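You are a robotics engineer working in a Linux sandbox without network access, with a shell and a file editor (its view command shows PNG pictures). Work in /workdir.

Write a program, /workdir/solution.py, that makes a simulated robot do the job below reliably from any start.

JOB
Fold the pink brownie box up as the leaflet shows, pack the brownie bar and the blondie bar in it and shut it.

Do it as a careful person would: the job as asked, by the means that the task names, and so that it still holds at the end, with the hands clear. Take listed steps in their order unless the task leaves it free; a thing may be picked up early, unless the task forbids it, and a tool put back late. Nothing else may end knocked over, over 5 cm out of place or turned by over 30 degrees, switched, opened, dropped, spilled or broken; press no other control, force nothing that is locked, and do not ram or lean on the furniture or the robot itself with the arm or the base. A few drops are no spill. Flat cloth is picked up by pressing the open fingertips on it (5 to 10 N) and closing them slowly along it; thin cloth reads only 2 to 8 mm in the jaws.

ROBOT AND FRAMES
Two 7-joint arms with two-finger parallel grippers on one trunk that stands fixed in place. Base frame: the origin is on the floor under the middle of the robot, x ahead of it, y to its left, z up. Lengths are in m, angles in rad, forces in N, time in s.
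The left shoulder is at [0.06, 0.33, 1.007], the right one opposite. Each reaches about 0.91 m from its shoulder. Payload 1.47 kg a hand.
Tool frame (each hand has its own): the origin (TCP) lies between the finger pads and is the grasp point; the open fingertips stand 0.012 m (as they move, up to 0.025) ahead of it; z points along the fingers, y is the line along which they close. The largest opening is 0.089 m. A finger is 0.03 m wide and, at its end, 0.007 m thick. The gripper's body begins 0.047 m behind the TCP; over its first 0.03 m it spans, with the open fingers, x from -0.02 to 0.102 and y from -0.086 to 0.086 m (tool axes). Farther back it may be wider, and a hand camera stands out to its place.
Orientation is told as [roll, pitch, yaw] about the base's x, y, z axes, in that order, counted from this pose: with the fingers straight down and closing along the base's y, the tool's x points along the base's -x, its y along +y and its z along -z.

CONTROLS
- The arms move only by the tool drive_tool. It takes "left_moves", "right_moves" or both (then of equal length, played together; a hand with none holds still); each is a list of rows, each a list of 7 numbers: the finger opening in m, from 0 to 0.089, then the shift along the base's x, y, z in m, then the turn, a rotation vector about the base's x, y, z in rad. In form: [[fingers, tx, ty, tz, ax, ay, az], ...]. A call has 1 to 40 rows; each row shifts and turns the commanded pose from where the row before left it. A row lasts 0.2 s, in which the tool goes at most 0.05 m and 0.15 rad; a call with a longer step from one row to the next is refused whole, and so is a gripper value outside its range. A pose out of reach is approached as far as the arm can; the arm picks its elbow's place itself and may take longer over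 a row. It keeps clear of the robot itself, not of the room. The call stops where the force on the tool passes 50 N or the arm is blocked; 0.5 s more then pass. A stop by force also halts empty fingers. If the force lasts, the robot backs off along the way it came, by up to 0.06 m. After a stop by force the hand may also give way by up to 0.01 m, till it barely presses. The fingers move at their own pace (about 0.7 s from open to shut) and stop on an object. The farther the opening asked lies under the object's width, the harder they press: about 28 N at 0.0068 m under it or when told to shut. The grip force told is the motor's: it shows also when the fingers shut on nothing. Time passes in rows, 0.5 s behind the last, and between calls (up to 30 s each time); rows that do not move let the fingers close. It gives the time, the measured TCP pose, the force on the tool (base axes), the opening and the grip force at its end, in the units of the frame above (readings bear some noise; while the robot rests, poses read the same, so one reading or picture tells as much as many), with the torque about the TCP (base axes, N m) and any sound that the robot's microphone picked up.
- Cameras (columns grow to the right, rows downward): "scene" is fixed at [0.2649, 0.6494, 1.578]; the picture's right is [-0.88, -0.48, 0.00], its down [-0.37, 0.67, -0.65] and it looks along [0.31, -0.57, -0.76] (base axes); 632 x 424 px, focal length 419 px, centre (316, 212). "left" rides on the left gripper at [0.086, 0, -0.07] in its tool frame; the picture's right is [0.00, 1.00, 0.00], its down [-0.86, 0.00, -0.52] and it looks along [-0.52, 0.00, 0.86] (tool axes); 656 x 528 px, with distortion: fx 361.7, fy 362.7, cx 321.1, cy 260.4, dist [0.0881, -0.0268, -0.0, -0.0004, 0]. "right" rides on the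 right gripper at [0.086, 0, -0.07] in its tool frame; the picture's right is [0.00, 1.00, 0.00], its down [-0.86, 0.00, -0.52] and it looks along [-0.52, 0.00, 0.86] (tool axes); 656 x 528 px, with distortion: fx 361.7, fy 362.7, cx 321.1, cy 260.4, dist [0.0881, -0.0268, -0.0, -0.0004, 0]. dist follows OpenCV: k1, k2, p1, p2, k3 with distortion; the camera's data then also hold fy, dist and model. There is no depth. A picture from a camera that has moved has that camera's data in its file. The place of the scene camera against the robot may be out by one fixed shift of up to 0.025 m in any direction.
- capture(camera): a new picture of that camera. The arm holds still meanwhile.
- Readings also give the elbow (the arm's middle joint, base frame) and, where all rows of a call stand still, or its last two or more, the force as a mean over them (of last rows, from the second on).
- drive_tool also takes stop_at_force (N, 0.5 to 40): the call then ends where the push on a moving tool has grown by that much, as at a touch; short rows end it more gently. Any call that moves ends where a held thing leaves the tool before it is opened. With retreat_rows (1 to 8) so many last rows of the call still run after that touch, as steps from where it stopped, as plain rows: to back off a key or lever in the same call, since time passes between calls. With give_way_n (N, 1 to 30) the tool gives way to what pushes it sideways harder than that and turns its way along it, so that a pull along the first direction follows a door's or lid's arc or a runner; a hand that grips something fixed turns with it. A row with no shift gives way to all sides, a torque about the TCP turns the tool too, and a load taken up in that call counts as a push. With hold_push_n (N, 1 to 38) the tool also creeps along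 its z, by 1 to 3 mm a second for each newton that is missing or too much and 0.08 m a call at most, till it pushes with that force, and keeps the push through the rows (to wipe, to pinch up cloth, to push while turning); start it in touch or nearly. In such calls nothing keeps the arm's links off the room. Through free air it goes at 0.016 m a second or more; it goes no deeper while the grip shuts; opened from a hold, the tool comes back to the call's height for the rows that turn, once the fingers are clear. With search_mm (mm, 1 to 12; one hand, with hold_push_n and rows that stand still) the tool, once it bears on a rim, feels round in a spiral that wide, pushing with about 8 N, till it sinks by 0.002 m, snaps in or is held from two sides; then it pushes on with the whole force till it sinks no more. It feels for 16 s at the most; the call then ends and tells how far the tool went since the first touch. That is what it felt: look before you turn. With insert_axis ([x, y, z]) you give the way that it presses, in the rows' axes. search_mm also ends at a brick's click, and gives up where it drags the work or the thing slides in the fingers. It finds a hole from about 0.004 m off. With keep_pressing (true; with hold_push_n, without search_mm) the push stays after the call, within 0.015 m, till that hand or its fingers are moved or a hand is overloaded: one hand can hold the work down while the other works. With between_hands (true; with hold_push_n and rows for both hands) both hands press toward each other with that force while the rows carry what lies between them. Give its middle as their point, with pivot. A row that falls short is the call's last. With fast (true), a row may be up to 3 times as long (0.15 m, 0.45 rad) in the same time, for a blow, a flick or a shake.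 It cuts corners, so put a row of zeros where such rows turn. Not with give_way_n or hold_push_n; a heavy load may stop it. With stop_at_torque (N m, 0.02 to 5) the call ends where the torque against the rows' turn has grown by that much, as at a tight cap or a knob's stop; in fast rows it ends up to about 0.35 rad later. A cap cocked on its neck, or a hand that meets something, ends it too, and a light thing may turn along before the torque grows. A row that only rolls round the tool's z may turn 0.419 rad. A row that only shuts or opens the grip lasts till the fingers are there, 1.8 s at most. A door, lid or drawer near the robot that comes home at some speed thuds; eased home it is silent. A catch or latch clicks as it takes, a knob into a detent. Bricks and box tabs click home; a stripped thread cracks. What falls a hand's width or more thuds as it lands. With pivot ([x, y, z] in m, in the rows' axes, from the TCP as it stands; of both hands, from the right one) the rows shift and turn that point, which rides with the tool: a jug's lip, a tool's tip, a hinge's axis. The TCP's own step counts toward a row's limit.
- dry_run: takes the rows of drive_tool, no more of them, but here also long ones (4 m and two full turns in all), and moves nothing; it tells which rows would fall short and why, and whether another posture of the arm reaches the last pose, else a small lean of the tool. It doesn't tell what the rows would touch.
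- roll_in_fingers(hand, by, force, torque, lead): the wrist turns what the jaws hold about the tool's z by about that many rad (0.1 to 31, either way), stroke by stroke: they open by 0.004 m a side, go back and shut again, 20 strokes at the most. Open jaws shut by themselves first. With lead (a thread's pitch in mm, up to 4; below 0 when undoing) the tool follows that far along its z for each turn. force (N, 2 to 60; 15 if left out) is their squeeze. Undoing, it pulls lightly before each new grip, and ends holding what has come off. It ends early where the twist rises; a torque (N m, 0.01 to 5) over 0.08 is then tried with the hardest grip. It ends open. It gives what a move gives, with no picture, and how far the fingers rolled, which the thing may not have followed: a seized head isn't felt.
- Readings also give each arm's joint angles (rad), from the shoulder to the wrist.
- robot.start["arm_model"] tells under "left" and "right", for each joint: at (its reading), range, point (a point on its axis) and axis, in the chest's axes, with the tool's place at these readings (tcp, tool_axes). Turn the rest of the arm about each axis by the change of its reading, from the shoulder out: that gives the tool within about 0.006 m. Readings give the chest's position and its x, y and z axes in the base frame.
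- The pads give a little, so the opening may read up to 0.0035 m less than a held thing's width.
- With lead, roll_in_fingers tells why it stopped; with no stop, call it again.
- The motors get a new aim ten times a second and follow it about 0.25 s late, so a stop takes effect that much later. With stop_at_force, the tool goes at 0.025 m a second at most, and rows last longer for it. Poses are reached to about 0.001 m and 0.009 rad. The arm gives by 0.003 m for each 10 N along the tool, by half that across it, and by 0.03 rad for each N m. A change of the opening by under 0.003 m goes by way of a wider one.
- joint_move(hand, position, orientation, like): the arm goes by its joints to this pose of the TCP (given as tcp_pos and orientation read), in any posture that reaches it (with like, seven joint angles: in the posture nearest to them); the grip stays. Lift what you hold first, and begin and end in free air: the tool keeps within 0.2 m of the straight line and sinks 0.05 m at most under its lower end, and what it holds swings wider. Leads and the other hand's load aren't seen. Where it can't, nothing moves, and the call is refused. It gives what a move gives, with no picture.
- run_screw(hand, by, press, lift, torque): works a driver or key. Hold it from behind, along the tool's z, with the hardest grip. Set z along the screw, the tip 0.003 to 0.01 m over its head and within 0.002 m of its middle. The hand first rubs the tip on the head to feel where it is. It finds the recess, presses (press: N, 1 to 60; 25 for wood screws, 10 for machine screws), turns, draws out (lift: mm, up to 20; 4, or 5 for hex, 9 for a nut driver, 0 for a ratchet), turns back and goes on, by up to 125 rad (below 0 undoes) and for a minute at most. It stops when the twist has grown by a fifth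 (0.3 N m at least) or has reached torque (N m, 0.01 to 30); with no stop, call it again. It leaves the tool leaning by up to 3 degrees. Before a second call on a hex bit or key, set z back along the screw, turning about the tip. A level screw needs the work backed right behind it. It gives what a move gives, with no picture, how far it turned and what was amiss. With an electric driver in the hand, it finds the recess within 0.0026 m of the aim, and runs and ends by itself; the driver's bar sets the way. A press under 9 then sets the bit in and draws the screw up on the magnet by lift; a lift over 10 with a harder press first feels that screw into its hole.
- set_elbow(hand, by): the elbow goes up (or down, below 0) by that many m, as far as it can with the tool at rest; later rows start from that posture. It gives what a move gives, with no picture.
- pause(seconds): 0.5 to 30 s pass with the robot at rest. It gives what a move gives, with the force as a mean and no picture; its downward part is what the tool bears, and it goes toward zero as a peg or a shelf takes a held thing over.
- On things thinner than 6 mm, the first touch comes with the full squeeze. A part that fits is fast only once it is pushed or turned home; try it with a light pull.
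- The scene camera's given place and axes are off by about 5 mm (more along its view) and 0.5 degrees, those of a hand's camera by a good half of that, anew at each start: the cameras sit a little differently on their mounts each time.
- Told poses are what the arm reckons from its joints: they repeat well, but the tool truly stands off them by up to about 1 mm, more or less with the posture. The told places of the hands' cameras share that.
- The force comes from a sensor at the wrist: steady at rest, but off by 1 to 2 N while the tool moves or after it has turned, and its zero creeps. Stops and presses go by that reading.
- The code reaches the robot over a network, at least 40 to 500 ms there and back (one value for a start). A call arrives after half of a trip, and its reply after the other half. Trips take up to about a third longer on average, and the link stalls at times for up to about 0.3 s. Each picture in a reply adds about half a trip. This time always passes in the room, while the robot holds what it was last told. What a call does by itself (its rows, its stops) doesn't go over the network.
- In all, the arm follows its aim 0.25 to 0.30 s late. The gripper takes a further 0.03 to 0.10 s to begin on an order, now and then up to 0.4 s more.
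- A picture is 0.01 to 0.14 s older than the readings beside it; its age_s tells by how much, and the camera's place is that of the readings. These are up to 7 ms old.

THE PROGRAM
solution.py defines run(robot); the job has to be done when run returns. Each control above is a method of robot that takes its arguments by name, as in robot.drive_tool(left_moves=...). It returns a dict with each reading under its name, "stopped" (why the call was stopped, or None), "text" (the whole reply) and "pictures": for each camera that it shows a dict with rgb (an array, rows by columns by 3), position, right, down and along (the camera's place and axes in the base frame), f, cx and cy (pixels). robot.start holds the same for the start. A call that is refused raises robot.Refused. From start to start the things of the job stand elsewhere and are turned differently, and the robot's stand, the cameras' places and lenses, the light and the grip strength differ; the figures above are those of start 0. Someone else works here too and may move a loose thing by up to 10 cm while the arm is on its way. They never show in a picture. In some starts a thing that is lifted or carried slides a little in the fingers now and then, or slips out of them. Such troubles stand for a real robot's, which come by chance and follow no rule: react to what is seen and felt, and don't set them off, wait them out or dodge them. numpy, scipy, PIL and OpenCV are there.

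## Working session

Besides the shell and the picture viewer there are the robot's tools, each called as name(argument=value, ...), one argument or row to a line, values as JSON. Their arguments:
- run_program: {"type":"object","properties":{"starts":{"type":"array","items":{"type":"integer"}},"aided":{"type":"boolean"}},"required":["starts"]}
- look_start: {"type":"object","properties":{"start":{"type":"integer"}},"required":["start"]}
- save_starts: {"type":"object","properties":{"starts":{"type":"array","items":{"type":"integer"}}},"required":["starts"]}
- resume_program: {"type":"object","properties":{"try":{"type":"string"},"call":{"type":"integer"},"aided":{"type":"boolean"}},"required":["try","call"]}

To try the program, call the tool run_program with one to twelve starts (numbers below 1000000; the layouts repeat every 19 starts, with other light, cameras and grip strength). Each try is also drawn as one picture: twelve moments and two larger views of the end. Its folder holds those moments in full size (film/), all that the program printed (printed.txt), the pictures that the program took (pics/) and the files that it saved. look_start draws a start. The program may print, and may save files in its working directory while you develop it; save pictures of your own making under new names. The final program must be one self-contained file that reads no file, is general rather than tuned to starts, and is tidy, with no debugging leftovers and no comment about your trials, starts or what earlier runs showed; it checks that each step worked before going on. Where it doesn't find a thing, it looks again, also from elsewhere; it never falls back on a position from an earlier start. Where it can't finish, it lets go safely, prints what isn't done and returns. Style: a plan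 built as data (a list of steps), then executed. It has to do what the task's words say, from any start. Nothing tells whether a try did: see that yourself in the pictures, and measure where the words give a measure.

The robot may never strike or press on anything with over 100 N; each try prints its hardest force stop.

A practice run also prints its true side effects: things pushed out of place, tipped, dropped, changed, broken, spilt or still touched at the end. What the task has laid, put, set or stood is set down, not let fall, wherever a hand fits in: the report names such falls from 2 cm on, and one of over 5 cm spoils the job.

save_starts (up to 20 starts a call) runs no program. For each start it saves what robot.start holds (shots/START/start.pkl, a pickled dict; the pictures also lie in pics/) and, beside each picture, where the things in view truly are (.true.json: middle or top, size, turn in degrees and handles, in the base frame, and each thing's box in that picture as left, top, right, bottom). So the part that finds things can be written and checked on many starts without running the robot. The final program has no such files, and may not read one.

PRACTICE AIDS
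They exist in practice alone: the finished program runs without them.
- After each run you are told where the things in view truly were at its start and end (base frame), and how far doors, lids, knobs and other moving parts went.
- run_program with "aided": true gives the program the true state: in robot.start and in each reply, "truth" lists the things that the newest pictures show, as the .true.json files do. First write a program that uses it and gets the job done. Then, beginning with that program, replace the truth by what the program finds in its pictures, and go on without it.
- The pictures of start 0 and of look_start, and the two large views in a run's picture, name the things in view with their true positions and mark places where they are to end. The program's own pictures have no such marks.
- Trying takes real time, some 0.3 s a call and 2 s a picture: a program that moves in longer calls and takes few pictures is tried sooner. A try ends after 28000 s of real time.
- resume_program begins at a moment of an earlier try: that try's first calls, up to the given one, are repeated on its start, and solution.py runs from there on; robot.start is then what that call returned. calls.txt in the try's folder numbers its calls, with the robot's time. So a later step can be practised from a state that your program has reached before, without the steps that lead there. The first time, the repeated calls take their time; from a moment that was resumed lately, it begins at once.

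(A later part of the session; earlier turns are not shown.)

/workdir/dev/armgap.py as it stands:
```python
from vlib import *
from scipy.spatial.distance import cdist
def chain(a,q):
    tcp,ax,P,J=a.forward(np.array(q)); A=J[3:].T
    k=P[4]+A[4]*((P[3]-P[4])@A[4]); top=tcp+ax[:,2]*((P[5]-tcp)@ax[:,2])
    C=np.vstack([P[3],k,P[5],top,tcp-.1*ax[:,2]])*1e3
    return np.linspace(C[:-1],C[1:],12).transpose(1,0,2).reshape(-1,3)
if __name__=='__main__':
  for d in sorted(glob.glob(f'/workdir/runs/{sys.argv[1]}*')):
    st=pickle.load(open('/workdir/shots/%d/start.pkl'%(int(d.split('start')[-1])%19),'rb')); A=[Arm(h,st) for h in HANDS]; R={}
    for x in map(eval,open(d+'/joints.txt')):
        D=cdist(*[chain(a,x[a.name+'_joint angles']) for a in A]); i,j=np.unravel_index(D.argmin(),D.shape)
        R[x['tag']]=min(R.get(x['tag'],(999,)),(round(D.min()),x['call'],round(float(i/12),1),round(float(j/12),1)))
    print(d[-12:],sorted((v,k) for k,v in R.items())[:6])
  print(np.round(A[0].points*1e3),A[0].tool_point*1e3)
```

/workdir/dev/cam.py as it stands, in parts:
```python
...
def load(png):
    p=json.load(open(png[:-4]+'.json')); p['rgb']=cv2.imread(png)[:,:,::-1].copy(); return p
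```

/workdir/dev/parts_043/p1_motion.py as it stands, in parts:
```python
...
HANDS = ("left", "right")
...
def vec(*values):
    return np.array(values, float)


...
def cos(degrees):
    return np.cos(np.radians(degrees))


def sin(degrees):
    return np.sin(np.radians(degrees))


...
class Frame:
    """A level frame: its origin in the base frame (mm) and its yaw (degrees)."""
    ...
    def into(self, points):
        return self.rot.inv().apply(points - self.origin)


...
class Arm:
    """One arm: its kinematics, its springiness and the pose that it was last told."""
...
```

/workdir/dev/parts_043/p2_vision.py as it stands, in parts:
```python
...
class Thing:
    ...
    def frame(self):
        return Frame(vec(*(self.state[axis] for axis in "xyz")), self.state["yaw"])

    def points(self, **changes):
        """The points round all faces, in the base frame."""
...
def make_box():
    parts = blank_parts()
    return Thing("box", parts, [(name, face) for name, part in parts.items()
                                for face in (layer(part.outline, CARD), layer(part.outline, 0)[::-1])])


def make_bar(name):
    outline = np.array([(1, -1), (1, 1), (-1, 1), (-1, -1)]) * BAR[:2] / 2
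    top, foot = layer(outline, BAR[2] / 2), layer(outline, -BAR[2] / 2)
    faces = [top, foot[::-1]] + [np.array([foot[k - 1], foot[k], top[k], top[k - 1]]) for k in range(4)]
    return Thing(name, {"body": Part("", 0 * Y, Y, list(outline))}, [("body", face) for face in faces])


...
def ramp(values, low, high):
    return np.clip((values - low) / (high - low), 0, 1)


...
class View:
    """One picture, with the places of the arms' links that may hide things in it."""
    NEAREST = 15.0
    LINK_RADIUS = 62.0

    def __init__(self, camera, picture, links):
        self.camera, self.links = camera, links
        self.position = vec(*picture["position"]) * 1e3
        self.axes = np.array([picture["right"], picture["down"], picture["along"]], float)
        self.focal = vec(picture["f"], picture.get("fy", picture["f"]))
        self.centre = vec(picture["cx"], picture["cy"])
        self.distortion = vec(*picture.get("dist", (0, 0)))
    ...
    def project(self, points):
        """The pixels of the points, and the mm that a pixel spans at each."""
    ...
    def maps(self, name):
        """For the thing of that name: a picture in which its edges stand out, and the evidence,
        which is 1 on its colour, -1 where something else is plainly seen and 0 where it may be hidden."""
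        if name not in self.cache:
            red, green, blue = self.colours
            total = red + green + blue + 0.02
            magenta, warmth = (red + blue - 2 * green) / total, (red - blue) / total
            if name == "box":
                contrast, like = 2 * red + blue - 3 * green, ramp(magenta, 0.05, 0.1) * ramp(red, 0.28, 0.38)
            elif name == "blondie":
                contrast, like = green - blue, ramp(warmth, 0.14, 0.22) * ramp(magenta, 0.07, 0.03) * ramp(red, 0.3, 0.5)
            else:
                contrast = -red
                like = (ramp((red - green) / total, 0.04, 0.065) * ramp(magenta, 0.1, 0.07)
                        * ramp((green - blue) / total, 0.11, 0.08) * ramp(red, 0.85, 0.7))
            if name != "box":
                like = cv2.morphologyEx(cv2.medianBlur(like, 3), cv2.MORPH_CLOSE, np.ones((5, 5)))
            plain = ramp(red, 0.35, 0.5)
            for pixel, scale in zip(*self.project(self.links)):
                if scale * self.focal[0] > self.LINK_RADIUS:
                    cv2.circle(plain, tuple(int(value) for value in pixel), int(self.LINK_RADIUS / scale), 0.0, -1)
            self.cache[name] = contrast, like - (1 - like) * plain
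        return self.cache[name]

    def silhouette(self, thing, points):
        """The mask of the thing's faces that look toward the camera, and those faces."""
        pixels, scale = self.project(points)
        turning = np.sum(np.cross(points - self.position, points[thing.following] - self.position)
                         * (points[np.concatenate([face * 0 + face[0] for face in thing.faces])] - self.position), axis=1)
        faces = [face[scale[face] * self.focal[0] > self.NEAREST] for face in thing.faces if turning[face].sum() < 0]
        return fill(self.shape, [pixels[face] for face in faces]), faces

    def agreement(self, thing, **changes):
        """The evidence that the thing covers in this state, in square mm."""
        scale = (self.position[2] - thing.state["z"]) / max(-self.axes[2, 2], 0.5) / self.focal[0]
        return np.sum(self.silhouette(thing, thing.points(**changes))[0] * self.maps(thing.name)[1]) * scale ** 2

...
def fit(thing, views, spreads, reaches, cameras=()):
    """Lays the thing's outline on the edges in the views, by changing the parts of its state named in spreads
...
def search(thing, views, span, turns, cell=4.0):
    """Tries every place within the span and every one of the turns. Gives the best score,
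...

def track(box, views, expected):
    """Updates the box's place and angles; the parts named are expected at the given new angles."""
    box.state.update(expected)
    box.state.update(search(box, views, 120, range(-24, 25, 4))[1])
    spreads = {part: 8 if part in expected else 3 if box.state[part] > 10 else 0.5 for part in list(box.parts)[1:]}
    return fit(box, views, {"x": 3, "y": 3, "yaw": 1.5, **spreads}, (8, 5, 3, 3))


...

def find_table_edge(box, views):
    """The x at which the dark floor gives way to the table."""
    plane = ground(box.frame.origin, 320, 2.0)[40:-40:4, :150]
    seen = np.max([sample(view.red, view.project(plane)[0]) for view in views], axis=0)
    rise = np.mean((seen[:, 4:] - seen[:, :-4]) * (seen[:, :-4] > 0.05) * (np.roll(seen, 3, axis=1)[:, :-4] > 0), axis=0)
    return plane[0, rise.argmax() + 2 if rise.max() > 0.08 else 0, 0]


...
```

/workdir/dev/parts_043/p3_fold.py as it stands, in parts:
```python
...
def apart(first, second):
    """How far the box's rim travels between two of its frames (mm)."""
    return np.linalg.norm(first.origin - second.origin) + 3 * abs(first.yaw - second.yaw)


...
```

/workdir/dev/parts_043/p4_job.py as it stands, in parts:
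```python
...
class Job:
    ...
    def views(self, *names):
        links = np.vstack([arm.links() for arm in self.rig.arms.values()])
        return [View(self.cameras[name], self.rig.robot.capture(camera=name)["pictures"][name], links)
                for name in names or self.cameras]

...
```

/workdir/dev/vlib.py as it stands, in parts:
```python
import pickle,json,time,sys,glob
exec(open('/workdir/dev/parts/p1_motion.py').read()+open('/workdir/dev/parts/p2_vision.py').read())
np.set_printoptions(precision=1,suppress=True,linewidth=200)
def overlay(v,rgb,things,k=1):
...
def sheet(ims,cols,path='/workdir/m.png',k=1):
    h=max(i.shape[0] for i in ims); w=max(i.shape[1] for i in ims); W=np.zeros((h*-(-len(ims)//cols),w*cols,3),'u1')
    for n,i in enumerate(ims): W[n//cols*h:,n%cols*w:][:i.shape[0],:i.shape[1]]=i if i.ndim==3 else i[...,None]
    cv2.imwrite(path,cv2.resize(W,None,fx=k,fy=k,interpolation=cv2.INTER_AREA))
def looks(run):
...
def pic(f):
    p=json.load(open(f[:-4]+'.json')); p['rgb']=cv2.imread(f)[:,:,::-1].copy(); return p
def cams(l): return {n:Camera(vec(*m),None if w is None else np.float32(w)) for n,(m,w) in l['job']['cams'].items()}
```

```bash
cd /workdir/dev && cat > t7.py <<'E'
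from armgap import *
np.set_printoptions(precision=2)
for d in sorted(glob.glob(f'/workdir/runs/{sys.argv[1]}*')):
    st=pickle.load(open('/workdir/shots/%d/start.pkl'%(int(d.split('start')[-1])%19),'rb')); A=[Arm(h,st) for h in HANDS]; print(d[-12:],A[0].points[0],A[1].points[0]); seen=set()
    for x in map(eval,open(d+'/joints.txt')):
        if x['tag'] in('survey','touch_table','fold_side','lock_front','raise_back','shut_lid') and x['tag'] not in seen:
            seen.add(x['tag']); print('  ',x['tag'][:8],vec(*x['left_joint angles']),vec(*x['left_elbow']),vec(*x['left_tcp_pos']),'R',vec(*x['right_joint angles'])[[0,2,6]],vec(*x['right_elbow']))
E
python3 t7.py 043_start1; python3 t7.py 043_start9;  python3 -c "
import pickle
print([(n,pickle.load(open(f'/workdir/shots/{n}/start.pkl','rb'))['arm_model']['left']['point'][0]) for n in range(0,19,3)])"
```

```text
/043_start13 [0.06 0.33 1.01] [ 0.06 -0.33  1.01]
   survey [ 1.03  0.33 -0.92  1.66  0.27  1.29 -2.73] [0.16 0.24 1.27] [0.58 0.2  1.01] R [ 0.27  0.15 -2.36] [ 0.17 -0.29  1.28]
   touch_ta [ 1.18  1.1  -1.32  1.63  1.11  1.32  1.03] [0.21 0.1  1.13] [0.63 0.17 0.83] R [ 0.27  0.15 -2.36] [ 0.17 -0.29  1.28]
   fold_sid [ 2.09  1.12 -1.85  2.51  1.16  1.25  0.95] [-0.02  0.08  1.15] [0.42 0.19 0.88] R [ 0.39  0.3  -2.03] [ 0.17 -0.27  1.28]
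   lock_fro [ 1.42  1.01 -1.52  2.01  1.07  1.3   0.9 ] [0.15 0.09 1.16] [0.55 0.23 0.86] R [ 0.26  0.38 -2.36] [ 0.18 -0.28  1.27]
/043_start14 [0.06 0.33 1.01] [ 0.06 -0.33  1.01]
   survey [ 1.12 -0.21 -0.79  2.1  -0.16  1.19 -2.39] [0.08 0.37 1.3 ] [0.48 0.21 1.  ] R [ 0.28  0.23 -2.28] [ 0.11 -0.3   1.3 ]
   touch_ta [ 0.65  0.21 -0.41  2.2   0.13  0.75  2.41] [0.16 0.28 1.28] [0.52 0.21 0.84] R [ 0.28  0.23 -2.29] [ 0.11 -0.3   1.3 ]
   fold_sid [ 0.5  -0.41 -0.16  2.75 -0.17  0.67  1.97] [0.   0.37 1.3 ] [0.38 0.22 0.88] R [ 0.82 -0.05 -1.96] [ 0.15 -0.24  1.28]
   lock_fro [0.08 0.08 0.04 2.28 0.   0.78 1.63] [0.14 0.32 1.29] [0.51 0.27 0.86] R [ 0.57  0.11 -2.44] [ 0.17 -0.25  1.27]
   raise_ba [-0.18 -0.08  0.08  2.61  0.53  0.74  1.01] [0.09 0.33 1.3 ] [0.41 0.31 0.82] R [ 0.54  0.22 -2.87] [ 0.22 -0.22  1.24]
   shut_lid [0.03 0.38 0.17 1.68 0.45 1.3  1.37] [0.22 0.32 1.26] [0.56 0.13 0.94] R [ 0.84  0.27 -2.09] [ 0.15 -0.21  1.26]
s/043_start9 [0.06 0.33 1.01] [ 0.06 -0.33  1.01]
   survey [ 0.96 -0.58 -0.73  2.37 -0.4   1.25 -2.35] [0.02 0.46 1.27] [0.41 0.3  0.99] R [ 0.37  0.37 -2.05] [ 0.1 -0.3  1.3]
   touch_ta [ 0.14 -0.33  0.09  2.79  0.04  0.68  1.95] [0.02 0.33 1.3 ] [0.36 0.26 0.84] R [ 0.37  0.37 -2.05] [ 0.1  -0.29  1.3 ]
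   fold_sid [ 0.06 -0.47  0.06  2.8   0.04  0.67  1.52] [-0.03  0.33  1.29] [0.38 0.29 0.88] R [ 0.61  0.26 -1.59] [ 0.19 -0.22  1.25]
   lock_fro [-0.32  0.09  0.3   2.27 -0.04  0.79  1.46] [0.14 0.34 1.29] [0.51 0.34 0.86] R [ 0.38  0.47 -2.15] [ 0.21 -0.24  1.25]
   raise_ba [-0.7  -0.06  0.46  2.57  0.52  0.79  0.9 ] [0.1  0.33 1.3 ] [0.41 0.36 0.82] R [ 0.35  0.48 -2.52] [ 0.25 -0.23  1.21]
[(0, [0.06, 0.33, 0.0]), (3, [0.06, 0.33, 0.0]), (6, [0.06, 0.33, 0.0]), (9, [0.06, 0.33, 0.0]), (12, [0.06, 0.33, 0.0]), (15, [0.06, 0.33, 0.0]), (18, [0.06, 0.33, 0.0])]
```

```bash
cd /workdir/dev && cp -r parts parts_043b && python3 - <<'E'
p='parts/p2_vision.py'; s=open(p).read()
s=s.replace("LINK_RADIUS = 62.0","LINK_RADIUS = 90.0")
open(p,'w').write(s)
E
cat > t8.py <<'E'
from vlib import *
ims=[]
for run in sys.argv[1:]:
  for l in looks(run):
    if l['tag']!='see_bar': continue
    C=cams(l); V=[View(C[c],pic(f),l['links']) for c,f in l['files'].items()]; F=Frame(vec(*l['true'][:3]),l['true'][3])
    for n,t in l['bars'].items():
        c=vec(*t['centre'])*1e3
        if np.abs(F.into(c)).max()>75: continue
        b=make_bar(n.split()[0]); b.state.update(zip('xyz',c),yaw=t['yaw'])
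        sc,st=search(b,V,320,range(-90,90,15)); b.state.update(st); m,d=fit(b,V,{"x": 10, "y": 10,"z":3, "yaw": 10}, (8, 5, 3))
        print(run[-7:],l['call'],n,round(sc,2),m,d,b.frame.origin-c,round(b.frame.yaw-t['yaw']))
        if sc<.5 or m.sum()<max(25,.4*d.sum()): ims+=[overlay(V[2],pic(l['files']['right'])['rgb'],[b]),(V[2].maps(b.name)[1]*127+128).astype('u1')]
if ims: sheet(ims[:12],4,k=.55)
E
python3 t8.py 043_start0 043_start9 043_start7 043_start14; python3 -c "
import json;print([ (t['name'],t.get('size')) for t in json.load(open('/workdir/shots/7/pics/000_scene.true.json')) if 'box' not in t['name']])" 2>&1 | cut -c1-600
```

```text
_start0 231 brownie bar 0.96 [16  0 26] [28  0 28] [-2.1  1.1 -2.1] -1
_start0 241 brownie bar 1.27 [ 8 36 31] [15 47 38] [-2.6 -7.  -2.8] 0
_start0 249 brownie bar 1.32 [10 43 21] [17 56 29] [-2.2  1.7 -2.3] 0
_start0 253 brownie bar 0.72 [13 44  0] [19 55  0] [-2.2  3.4  0.4] 0
_start0 257 brownie bar 0.69 [10 42  0] [17 53  0] [-2.   3.1  0.1] 0
_start0 265 brownie bar 1.25 [ 2 37 33] [15 48 37] [ 1.8  1.5 -4.5] 1
_start0 265 blondie bar 1.63 [36 61 43] [60 63 60] [-0.9  0.8 -2.1] 0
_start9 262 brownie bar 0.83 [19  0 28] [38  3 34] [ 0.4  0.2 -1. ] 0
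_start9 266 brownie bar 0.22 [0 3 0] [5 4 0] [-64.  -55.9  -0.1] -74
_start9 274 blondie bar 0.45 [ 5  0 58] [36  0 60] [ 0.5  0.4 -3.4] 0
_start9 284 brownie bar 1.02 [ 0 43 31] [32 53 38] [-3.4  1.3 -0.7] 2
_start9 284 blondie bar 1.51 [19 63 58] [52 65 59] [-1.9 -1.7 -2.9] 0
_start9 292 brownie bar 1.26 [14 27 36] [46 28 47] [-0.3 -0.3  0.4] 0
_start9 292 blondie bar 0.95 [ 6 38 29] [44 48 58] [-0.8 -0.3 -1.6] 0
_start7 229 brownie bar 1.12 [17  0 10] [27  0 18] [5.7 1.  1.8] 1
_start7 233 brownie bar 0.5 [28  0  0] [32  4  0] [7.9 6.  0.8] 3
_start7 241 brownie bar 1.16 [17  0 24] [38  0 30] [2.8 1.  2.1] 3
_start7 241 blondie bar 0.95 [23  0 59] [54  0 60] [ 1.5  1.  -2.3] 1
start14 260 brownie bar 0.94 [15  0 42] [40  0 48] [ 3.9  2.  -0.5] 0
start14 264 brownie bar 0.43 [11  0  0] [28  0  0] [  8.2 -37.    0.3] 18
start14 272 brownie bar 0.92 [13  0 42] [41  0 43] [ 3.2  1.1 -0.5] 0
start14 272 blondie bar 0.99 [51  0 43] [52  0 60] [ 2.9  1.4 -1.5] 0
Traceback (most recent call last):
  File "<string>", line 2, in <module>
    import json;print([ (t['name'],t.get('size')) for t in json.load(open('/workdir/shots/7/pics/000_scene.true.json')) if 'box' not in t['name']])
                                                                                                                                        ~^^^^^^^^
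TypeError: string indices must be integers, not 'str'
```

View /workdir/m.png

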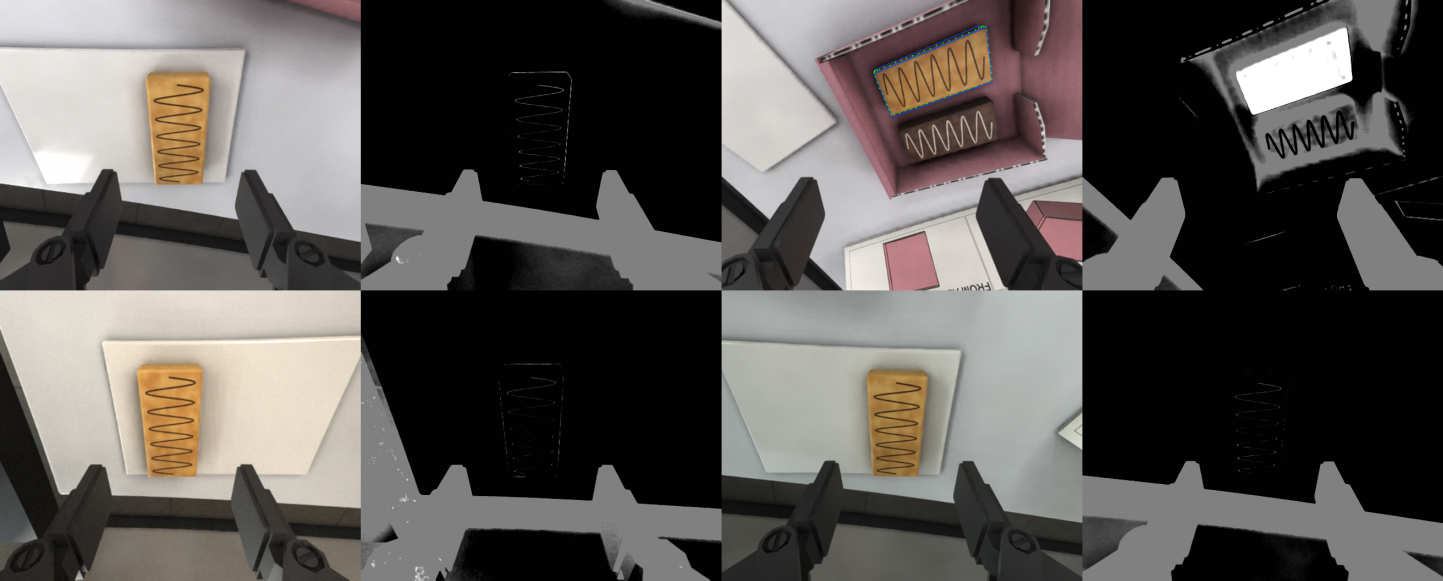

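```bash
cd /workdir/dev && cat > t9.py <<'E'
from vlib import *
ims=[]
for run,call in (('043_start0',231),('043_start7',229),('043_start9',274),('043_start14',272)):
    l=[l for l in looks(run) if l['call']==call][0]; C=cams(l); p=pic(l['files']['right']); v=View(C['right'],p,l['links'])
    t=l['bars']['brownie bar']; c=vec(*t['centre'])*1e3; b=make_bar('brownie'); b.state.update(zip('xyz',c),yaw=t['yaw'])
    m=cv2.erode(v.silhouette(b,b.points())[0],np.ones((13,13)))>0; ring=(cv2.dilate(m*np.uint8(1),np.ones((61,61)))-cv2.dilate(m*np.uint8(1),np.ones((27,27))))>0
    r,g,bl=v.colours; T=r+g+bl+.02; np.set_printoptions(precision=3)
    for k,f in (('red',r),('mag',(r+bl-2*g)/T),('r-g',(r-g)/T),('g-b',(g-bl)/T)): print(k,np.percentile(f[m],[10,50,80]),np.percentile(f[ring],[10,50,90]),end=' | ')
    sc,st=search(b,[v],70,range(-90,90,15)); b.state.update(st); print(round(sc,2),fit(b,[v],{"x": 10, "y": 10, "yaw": 10}, (8, 5, 3)),b.frame.origin-c)
    ims+=[overlay(v,p['rgb'],[b]),(v.maps(b.name)[1]*127+128).astype('u1')]
sheet(ims,4,k=.55)
E
python3 t9.py
```

```text
red [0.326 0.406 0.581] [0.331 0.542 0.745] | mag [0.006 0.062 0.079] [0.144 0.156 0.181] | r-g [0.04  0.109 0.129] [0.127 0.137 0.161] | g-b [0.03  0.046 0.056] [-0.025 -0.018 -0.013] | 0.61 (array([24]), array([26])) [-3.215  0.363  0.   ]
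red [0.222 0.486 0.667] [0.253 0.521 0.853] | mag [0.005 0.043 0.064] [0.137 0.149 0.17 ] | r-g [0.032 0.077 0.109] [0.118 0.129 0.149] | g-b [0.022 0.034 0.043] [-0.028 -0.019 -0.014] | 0.57 (array([13]), array([33])) [-4.154  0.858  0.   ]Traceback (most recent call last):
  File "/workdir/dev/t9.py", line 5, in <module>
    t=l['bars']['brownie bar']; c=vec(*t['centre'])*1e3; b=make_bar('brownie'); b.state.update(zip('xyz',c),yaw=t['yaw'])
      ~~~~~~~~~^^^^^^^^^^^^^^^
KeyError: 'brownie bar'
```

View /workdir/m.png

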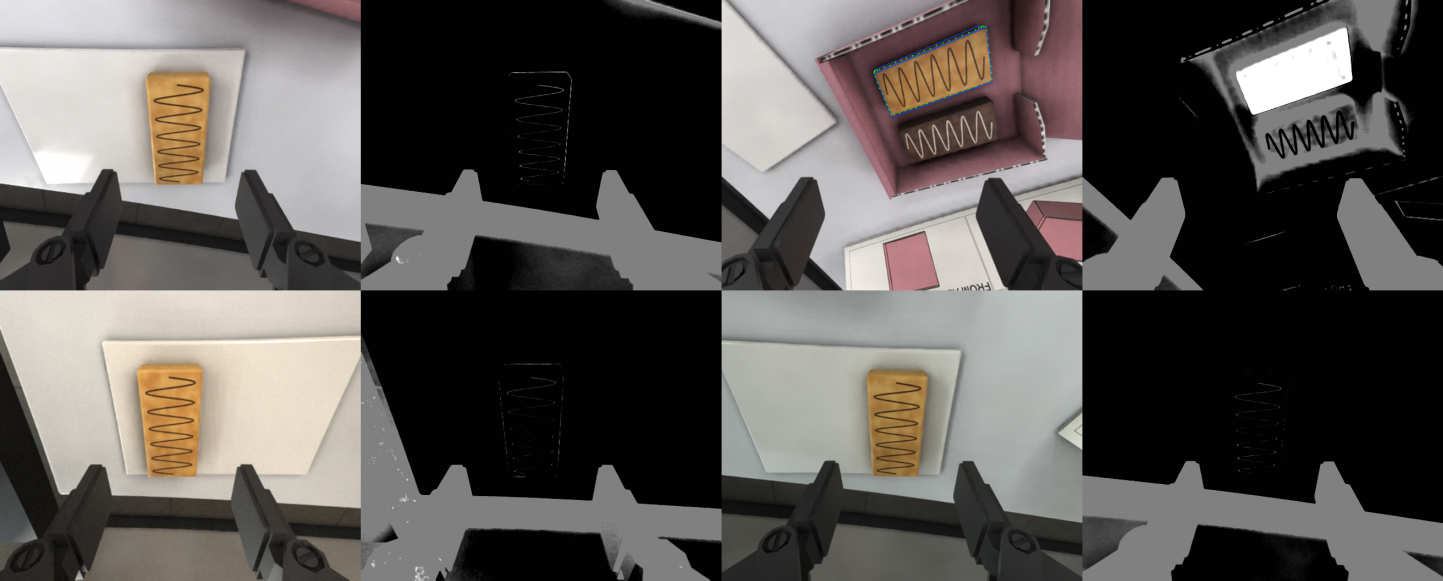

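```bash
cd /workdir/dev && python3 - <<'E'
p='parts/p2_vision.py'; s=open(p).read()
a=s.index('            if name == "box":'); b=s.index('            for pixel, scale in zip(*self.project(self.links)):')
s=s[:a]+'''            pink = ramp(magenta, 0.05, 0.1) * ramp(red, 0.28, 0.38)
            plain = ramp(red, 0.35, 0.5)
            if name == "box":
                contrast, like = 2 * red + blue - 3 * green, pink
            elif name == "blondie":
                contrast, like = green - blue, ramp(warmth, 0.14, 0.22) * ramp(magenta, 0.07, 0.03) * ramp(red, 0.3, 0.5)
            else:
                contrast = -red - 4 * magenta
                like = (ramp((red - green) / total, 0.04, 0.065) * ramp(magenta, 0.11, 0.08)
                        * ramp((green - blue) / total, 0.11, 0.08) * ramp(red, 0.85, 0.7))
            if name != "box":
                like = cv2.morphologyEx(cv2.medianBlur(like, 3), cv2.MORPH_CLOSE, np.ones((7, 7)))
                plain = np.maximum(plain, ramp(magenta, 0.11, 0.13))
'''+s[b:]
s=s.replace('''            pink = ramp(magenta, 0.05, 0.1) * ramp(red, 0.28, 0.38)
''','').replace("- 3 * green, pink","- 3 * green, ramp(magenta, 0.05, 0.1) * ramp(red, 0.28, 0.38)")
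open(p,'w').write(s)
E
sed -i "s/'043_start9',274/'043_start9',262/" t9.py; python3 t9.py | sed 's/.*|//'
```

```text
 0.7 (array([38]), array([51])) [-2.787  0.234  0.   ]
 0.71 (array([41]), array([52])) [0.835 0.281 0.   ]
 0.74 (array([52]), array([57])) [-0.226  0.05   0.   ]
 0.7 (array([59]), array([59])) [3.636 1.249 0.   ]
```

View /workdir/m.png

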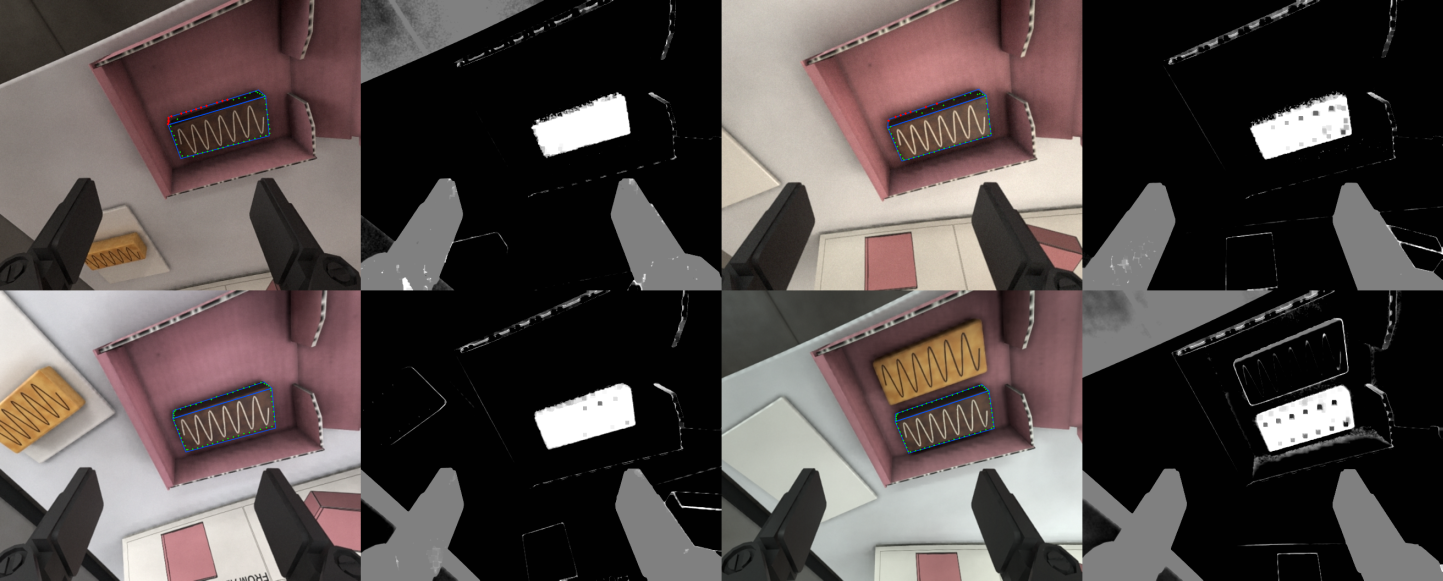

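```bash
cd /workdir/dev && python3 - <<'E'
p='parts/p2_vision.py'; s=open(p).read()
a=s.index('def track('); b=s.index('def find_table_edge')
s=s[:a]+'''def measure(box, views, part):
    """The angle of the part that agrees best with the views; where they can't tell, the one it is thought to have."""
    return max(range(0, 121, 6), key=lambda angle: sum(view.agreement(box, **{part: angle}) for view in views)
               - 10 * min(abs(angle - box.state[part]), 40))


def track(box, views, *guesses):
    """Updates the box's place and measures the parts named in the guesses at their angles.
    Tells whether the outline then fits the views."""
    before, trials = box.state, []
    for guess in guesses or ({},):
        box.state = {**before, **guess}
        for place in ({}, search(box, views, 140, range(-24, 25, 4))[1]):
            box.state = {**before, **guess, **place}
            fit(box, views, {"x": 4, "y": 4, "yaw": 2}, (8,))
            for part in guess:
                box.state[part] = measure(box, views, part)
            spreads = {part: 6 if part in guess else 3 if box.state[part] > 10 else 0.5 for part in list(box.parts)[1:]}
            met, due = map(sum, fit(box, views, {"x": 3, "y": 3, "yaw": 1.5, **spreads}, (8, 5, 3, 3)))
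            trials.append((2 * met - due, met > max(45, 0.65 * due), box.state))
    _, fits, state = max(trials, key=lambda trial: trial[0])
    box.state = state if fits else before
    return fits


def find_bar(bar, views, span):
    """Seeks a bar within the span of where it was thought to be; tells whether it was found."""
    before = dict(bar.state)
    score, state = search(bar, views, span, range(-90, 90, 15))
    bar.state.update(state)
    met, due = map(sum, fit(bar, views, {"x": 10, "y": 10, "yaw": 10}, (8, 5, 3)))
    if score > 0.45 and met > max(22, 0.4 * due):
        return True
    bar.state = before
    return False


'''+s[b:]
open(p,'w').write(s)
E
cat > t10.py <<'E'
import vlib
from vlib import *
SH={'near side':'LS','far side':'RS','near front ear':'LFE','far front ear':'RFE','near back ear':'LBE','far back ear':'RBE','front wall':'FW','wall top':'WT','inner wall':'IW','back wall':'BW','lid':'LID','near wing':'LW','far wing':'RW','flap':'FL'}
F=[]; _fit=fit
def f2(*a,**k):
    r=_fit(*a,**k); F.append((r[0].sum(),r[1].sum())); return r
vlib.fit=f2; rng=np.random.default_rng(0)
for run in sys.argv[2:]:
  R=[];T=time.time()
  for l in looks(run):
    if l['tag'] not in('look','see','bring','run'): continue
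    C=cams(l); V=[View(C[c],pic(f),l['links']) for c,f in l['files'].items()]; e={k:v for k,v in (l['expected'] or {}).items() if k not in('wall top','inner wall')}
    b=make_box(); b.state=dict(l['job']['box']); d=0
    if sys.argv[1]=='m': d=rng.uniform(15,100); a=rng.uniform(0,7); b.state['x']+=d*np.cos(a); b.state['y']+=d*np.sin(a)
    F.clear(); ok=track(b,V,e); er=apart(b.frame,Frame(vec(*l['true'][:3]),l['true'][3])); m=max(F[1::2],key=lambda f:2*f[0]-f[1])
    da={k:(round(b.state[k]),round(l['angles'].get(SH[k],0))) for k in e if abs(b.state[k]-l['angles'].get(SH[k],0))>7}; R.append(m[0]/m[1])
    if not ok or er>6 or da or m[0]<70 or R[-1]<.8: print(' ',l['call'],l['tag'],round(d),ok,round(er,1),int(m[0]),int(m[1]),da)
  print(run,len(R),np.round(np.percentile(R,[10,50])*100),round((time.time()-T)/len(R),1),'s')
E
(python3 t10.py s 043_start0 043_start9 > /tmp/a.txt &  python3 t10.py s 043_start7 043_start14 043_start13 >/tmp/b.txt; wait; cat /tmp/a.txt /tmp/b.txt); echo moved; (python3 t10.py m 043_start9 > /tmp/a.txt &  python3 t10.py m 043_start14 >/tmp/b.txt; wait; cat /tmp/a.txt /tmp/b.txt)
```

```text
movedTraceback (most recent call last):
  File "/workdir/dev/t10.py", line 15, in <module>
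    F.clear(); ok=track(b,V,e); er=apart(b.frame,Frame(vec(*l['true'][:3]),l['true'][3])); m=max(F[1::2],key=lambda f:2*f[0]-f[1])
                                   ^^^^^
NameError: name 'apart' is not defined. Did you mean: 'Part'?
Traceback (most recent call last):
  File "/workdir/dev/t10.py", line 15, in <module>
    F.clear(); ok=track(b,V,e); er=apart(b.frame,Frame(vec(*l['true'][:3]),l['true'][3])); m=max(F[1::2],key=lambda f:2*f[0]-f[1])
                                   ^^^^^
NameError: name 'apart' is not defined. Did you mean: 'Part'?
Traceback (most recent call last):
  File "/workdir/dev/t10.py", line 15, in <module>
    F.clear(); ok=track(b,V,e); er=apart(b.frame,Frame(vec(*l['true'][:3]),l['true'][3])); m=max(F[1::2],key=lambda f:2*f[0]-f[1])
                                   ^^^^^
NameError: name 'apart' is not defined. Did you mean: 'Part'?
Traceback (most recent call last):
  File "/workdir/dev/t10.py", line 15, in <module>
    F.clear(); ok=track(b,V,e); er=apart(b.frame,Frame(vec(*l['true'][:3]),l['true'][3])); m=max(F[1::2],key=lambda f:2*f[0]-f[1])
                                   ^^^^^
NameError: name 'apart' is not defined. Did you mean: 'Part'?
```

```bash
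cd /workdir/dev && sed -i "s#open('/workdir/dev/parts/p2_vision.py').read())#open('/workdir/dev/parts/p2_vision.py').read()+open('/workdir/dev/parts/p3_fold.py').read())#" vlib.py && export OMP_NUM_THREADS=1 OPENBLAS_NUM_THREADS=1; (python3 t10.py s 043_start0 043_start9 > /tmp/a.txt &  python3 t10.py s 043_start7 043_start14 043_start13 >/tmp/b.txt; wait; cat /tmp/a.txt /tmp/b.txt); echo moved; (python3 t10.py m 043_start9 > /tmp/a.txt &  python3 t10.py m 043_start14 >/tmp/b.txt; wait; cat /tmp/a.txt /tmp/b.txt)
```

```text
  282 look 0 True 2.4 549 700 {'lid': (78, 2), 'near wing': (90, 51), 'far wing': (90, 48)}
  295 look 0 True 2.5 401 516 {'lid': (81, 2)}
043_start0 35 [83. 96.] 1.0 s
  211 look 0 True 2.5 206 276 {'flap': (84, 72)}
043_start9 39 [85. 93.] 0.8 s
043_start7 34 [95. 98.] 1.0 s
moved
  50 look 84 False 83.0 42 113 {'near side': (0, 23)}
  68 look 88 False 91.5 63 217 {'far side': (0, 24)}
  91 look 67 False 68.9 8 149 {'near back ear': (0, 92)}
  96 look 100 False 99.9 28 186 {}
  211 look 35 True 2.4 206 277 {'flap': (84, 72)}
  296 look 57 False 101.9 146 407 {}
043_start9 39 [37. 92.] 0.9 s
  232 look 32 False 34.9 102 188 {'flap': (25, 90)}Traceback (most recent call last):
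  File "/workdir/dev/t10.py", line 15, in <module>
    F.clear(); ok=track(b,V,e); er=apart(b.frame,Frame(vec(*l['true'][:3]),l['true'][3])); m=max(F[1::2],key=lambda f:2*f[0]-f[1])
                                                            ~~~~~~~~~^^^^
TypeError: 'NoneType' object is not subscriptable
Traceback (most recent call last):
  File "/workdir/dev/t10.py", line 15, in <module>
    F.clear(); ok=track(b,V,e); er=apart(b.frame,Frame(vec(*l['true'][:3]),l['true'][3])); m=max(F[1::2],key=lambda f:2*f[0]-f[1])
                                                            ~~~~~~~~~^^^^
TypeError: 'NoneType' object is not subscriptable
```

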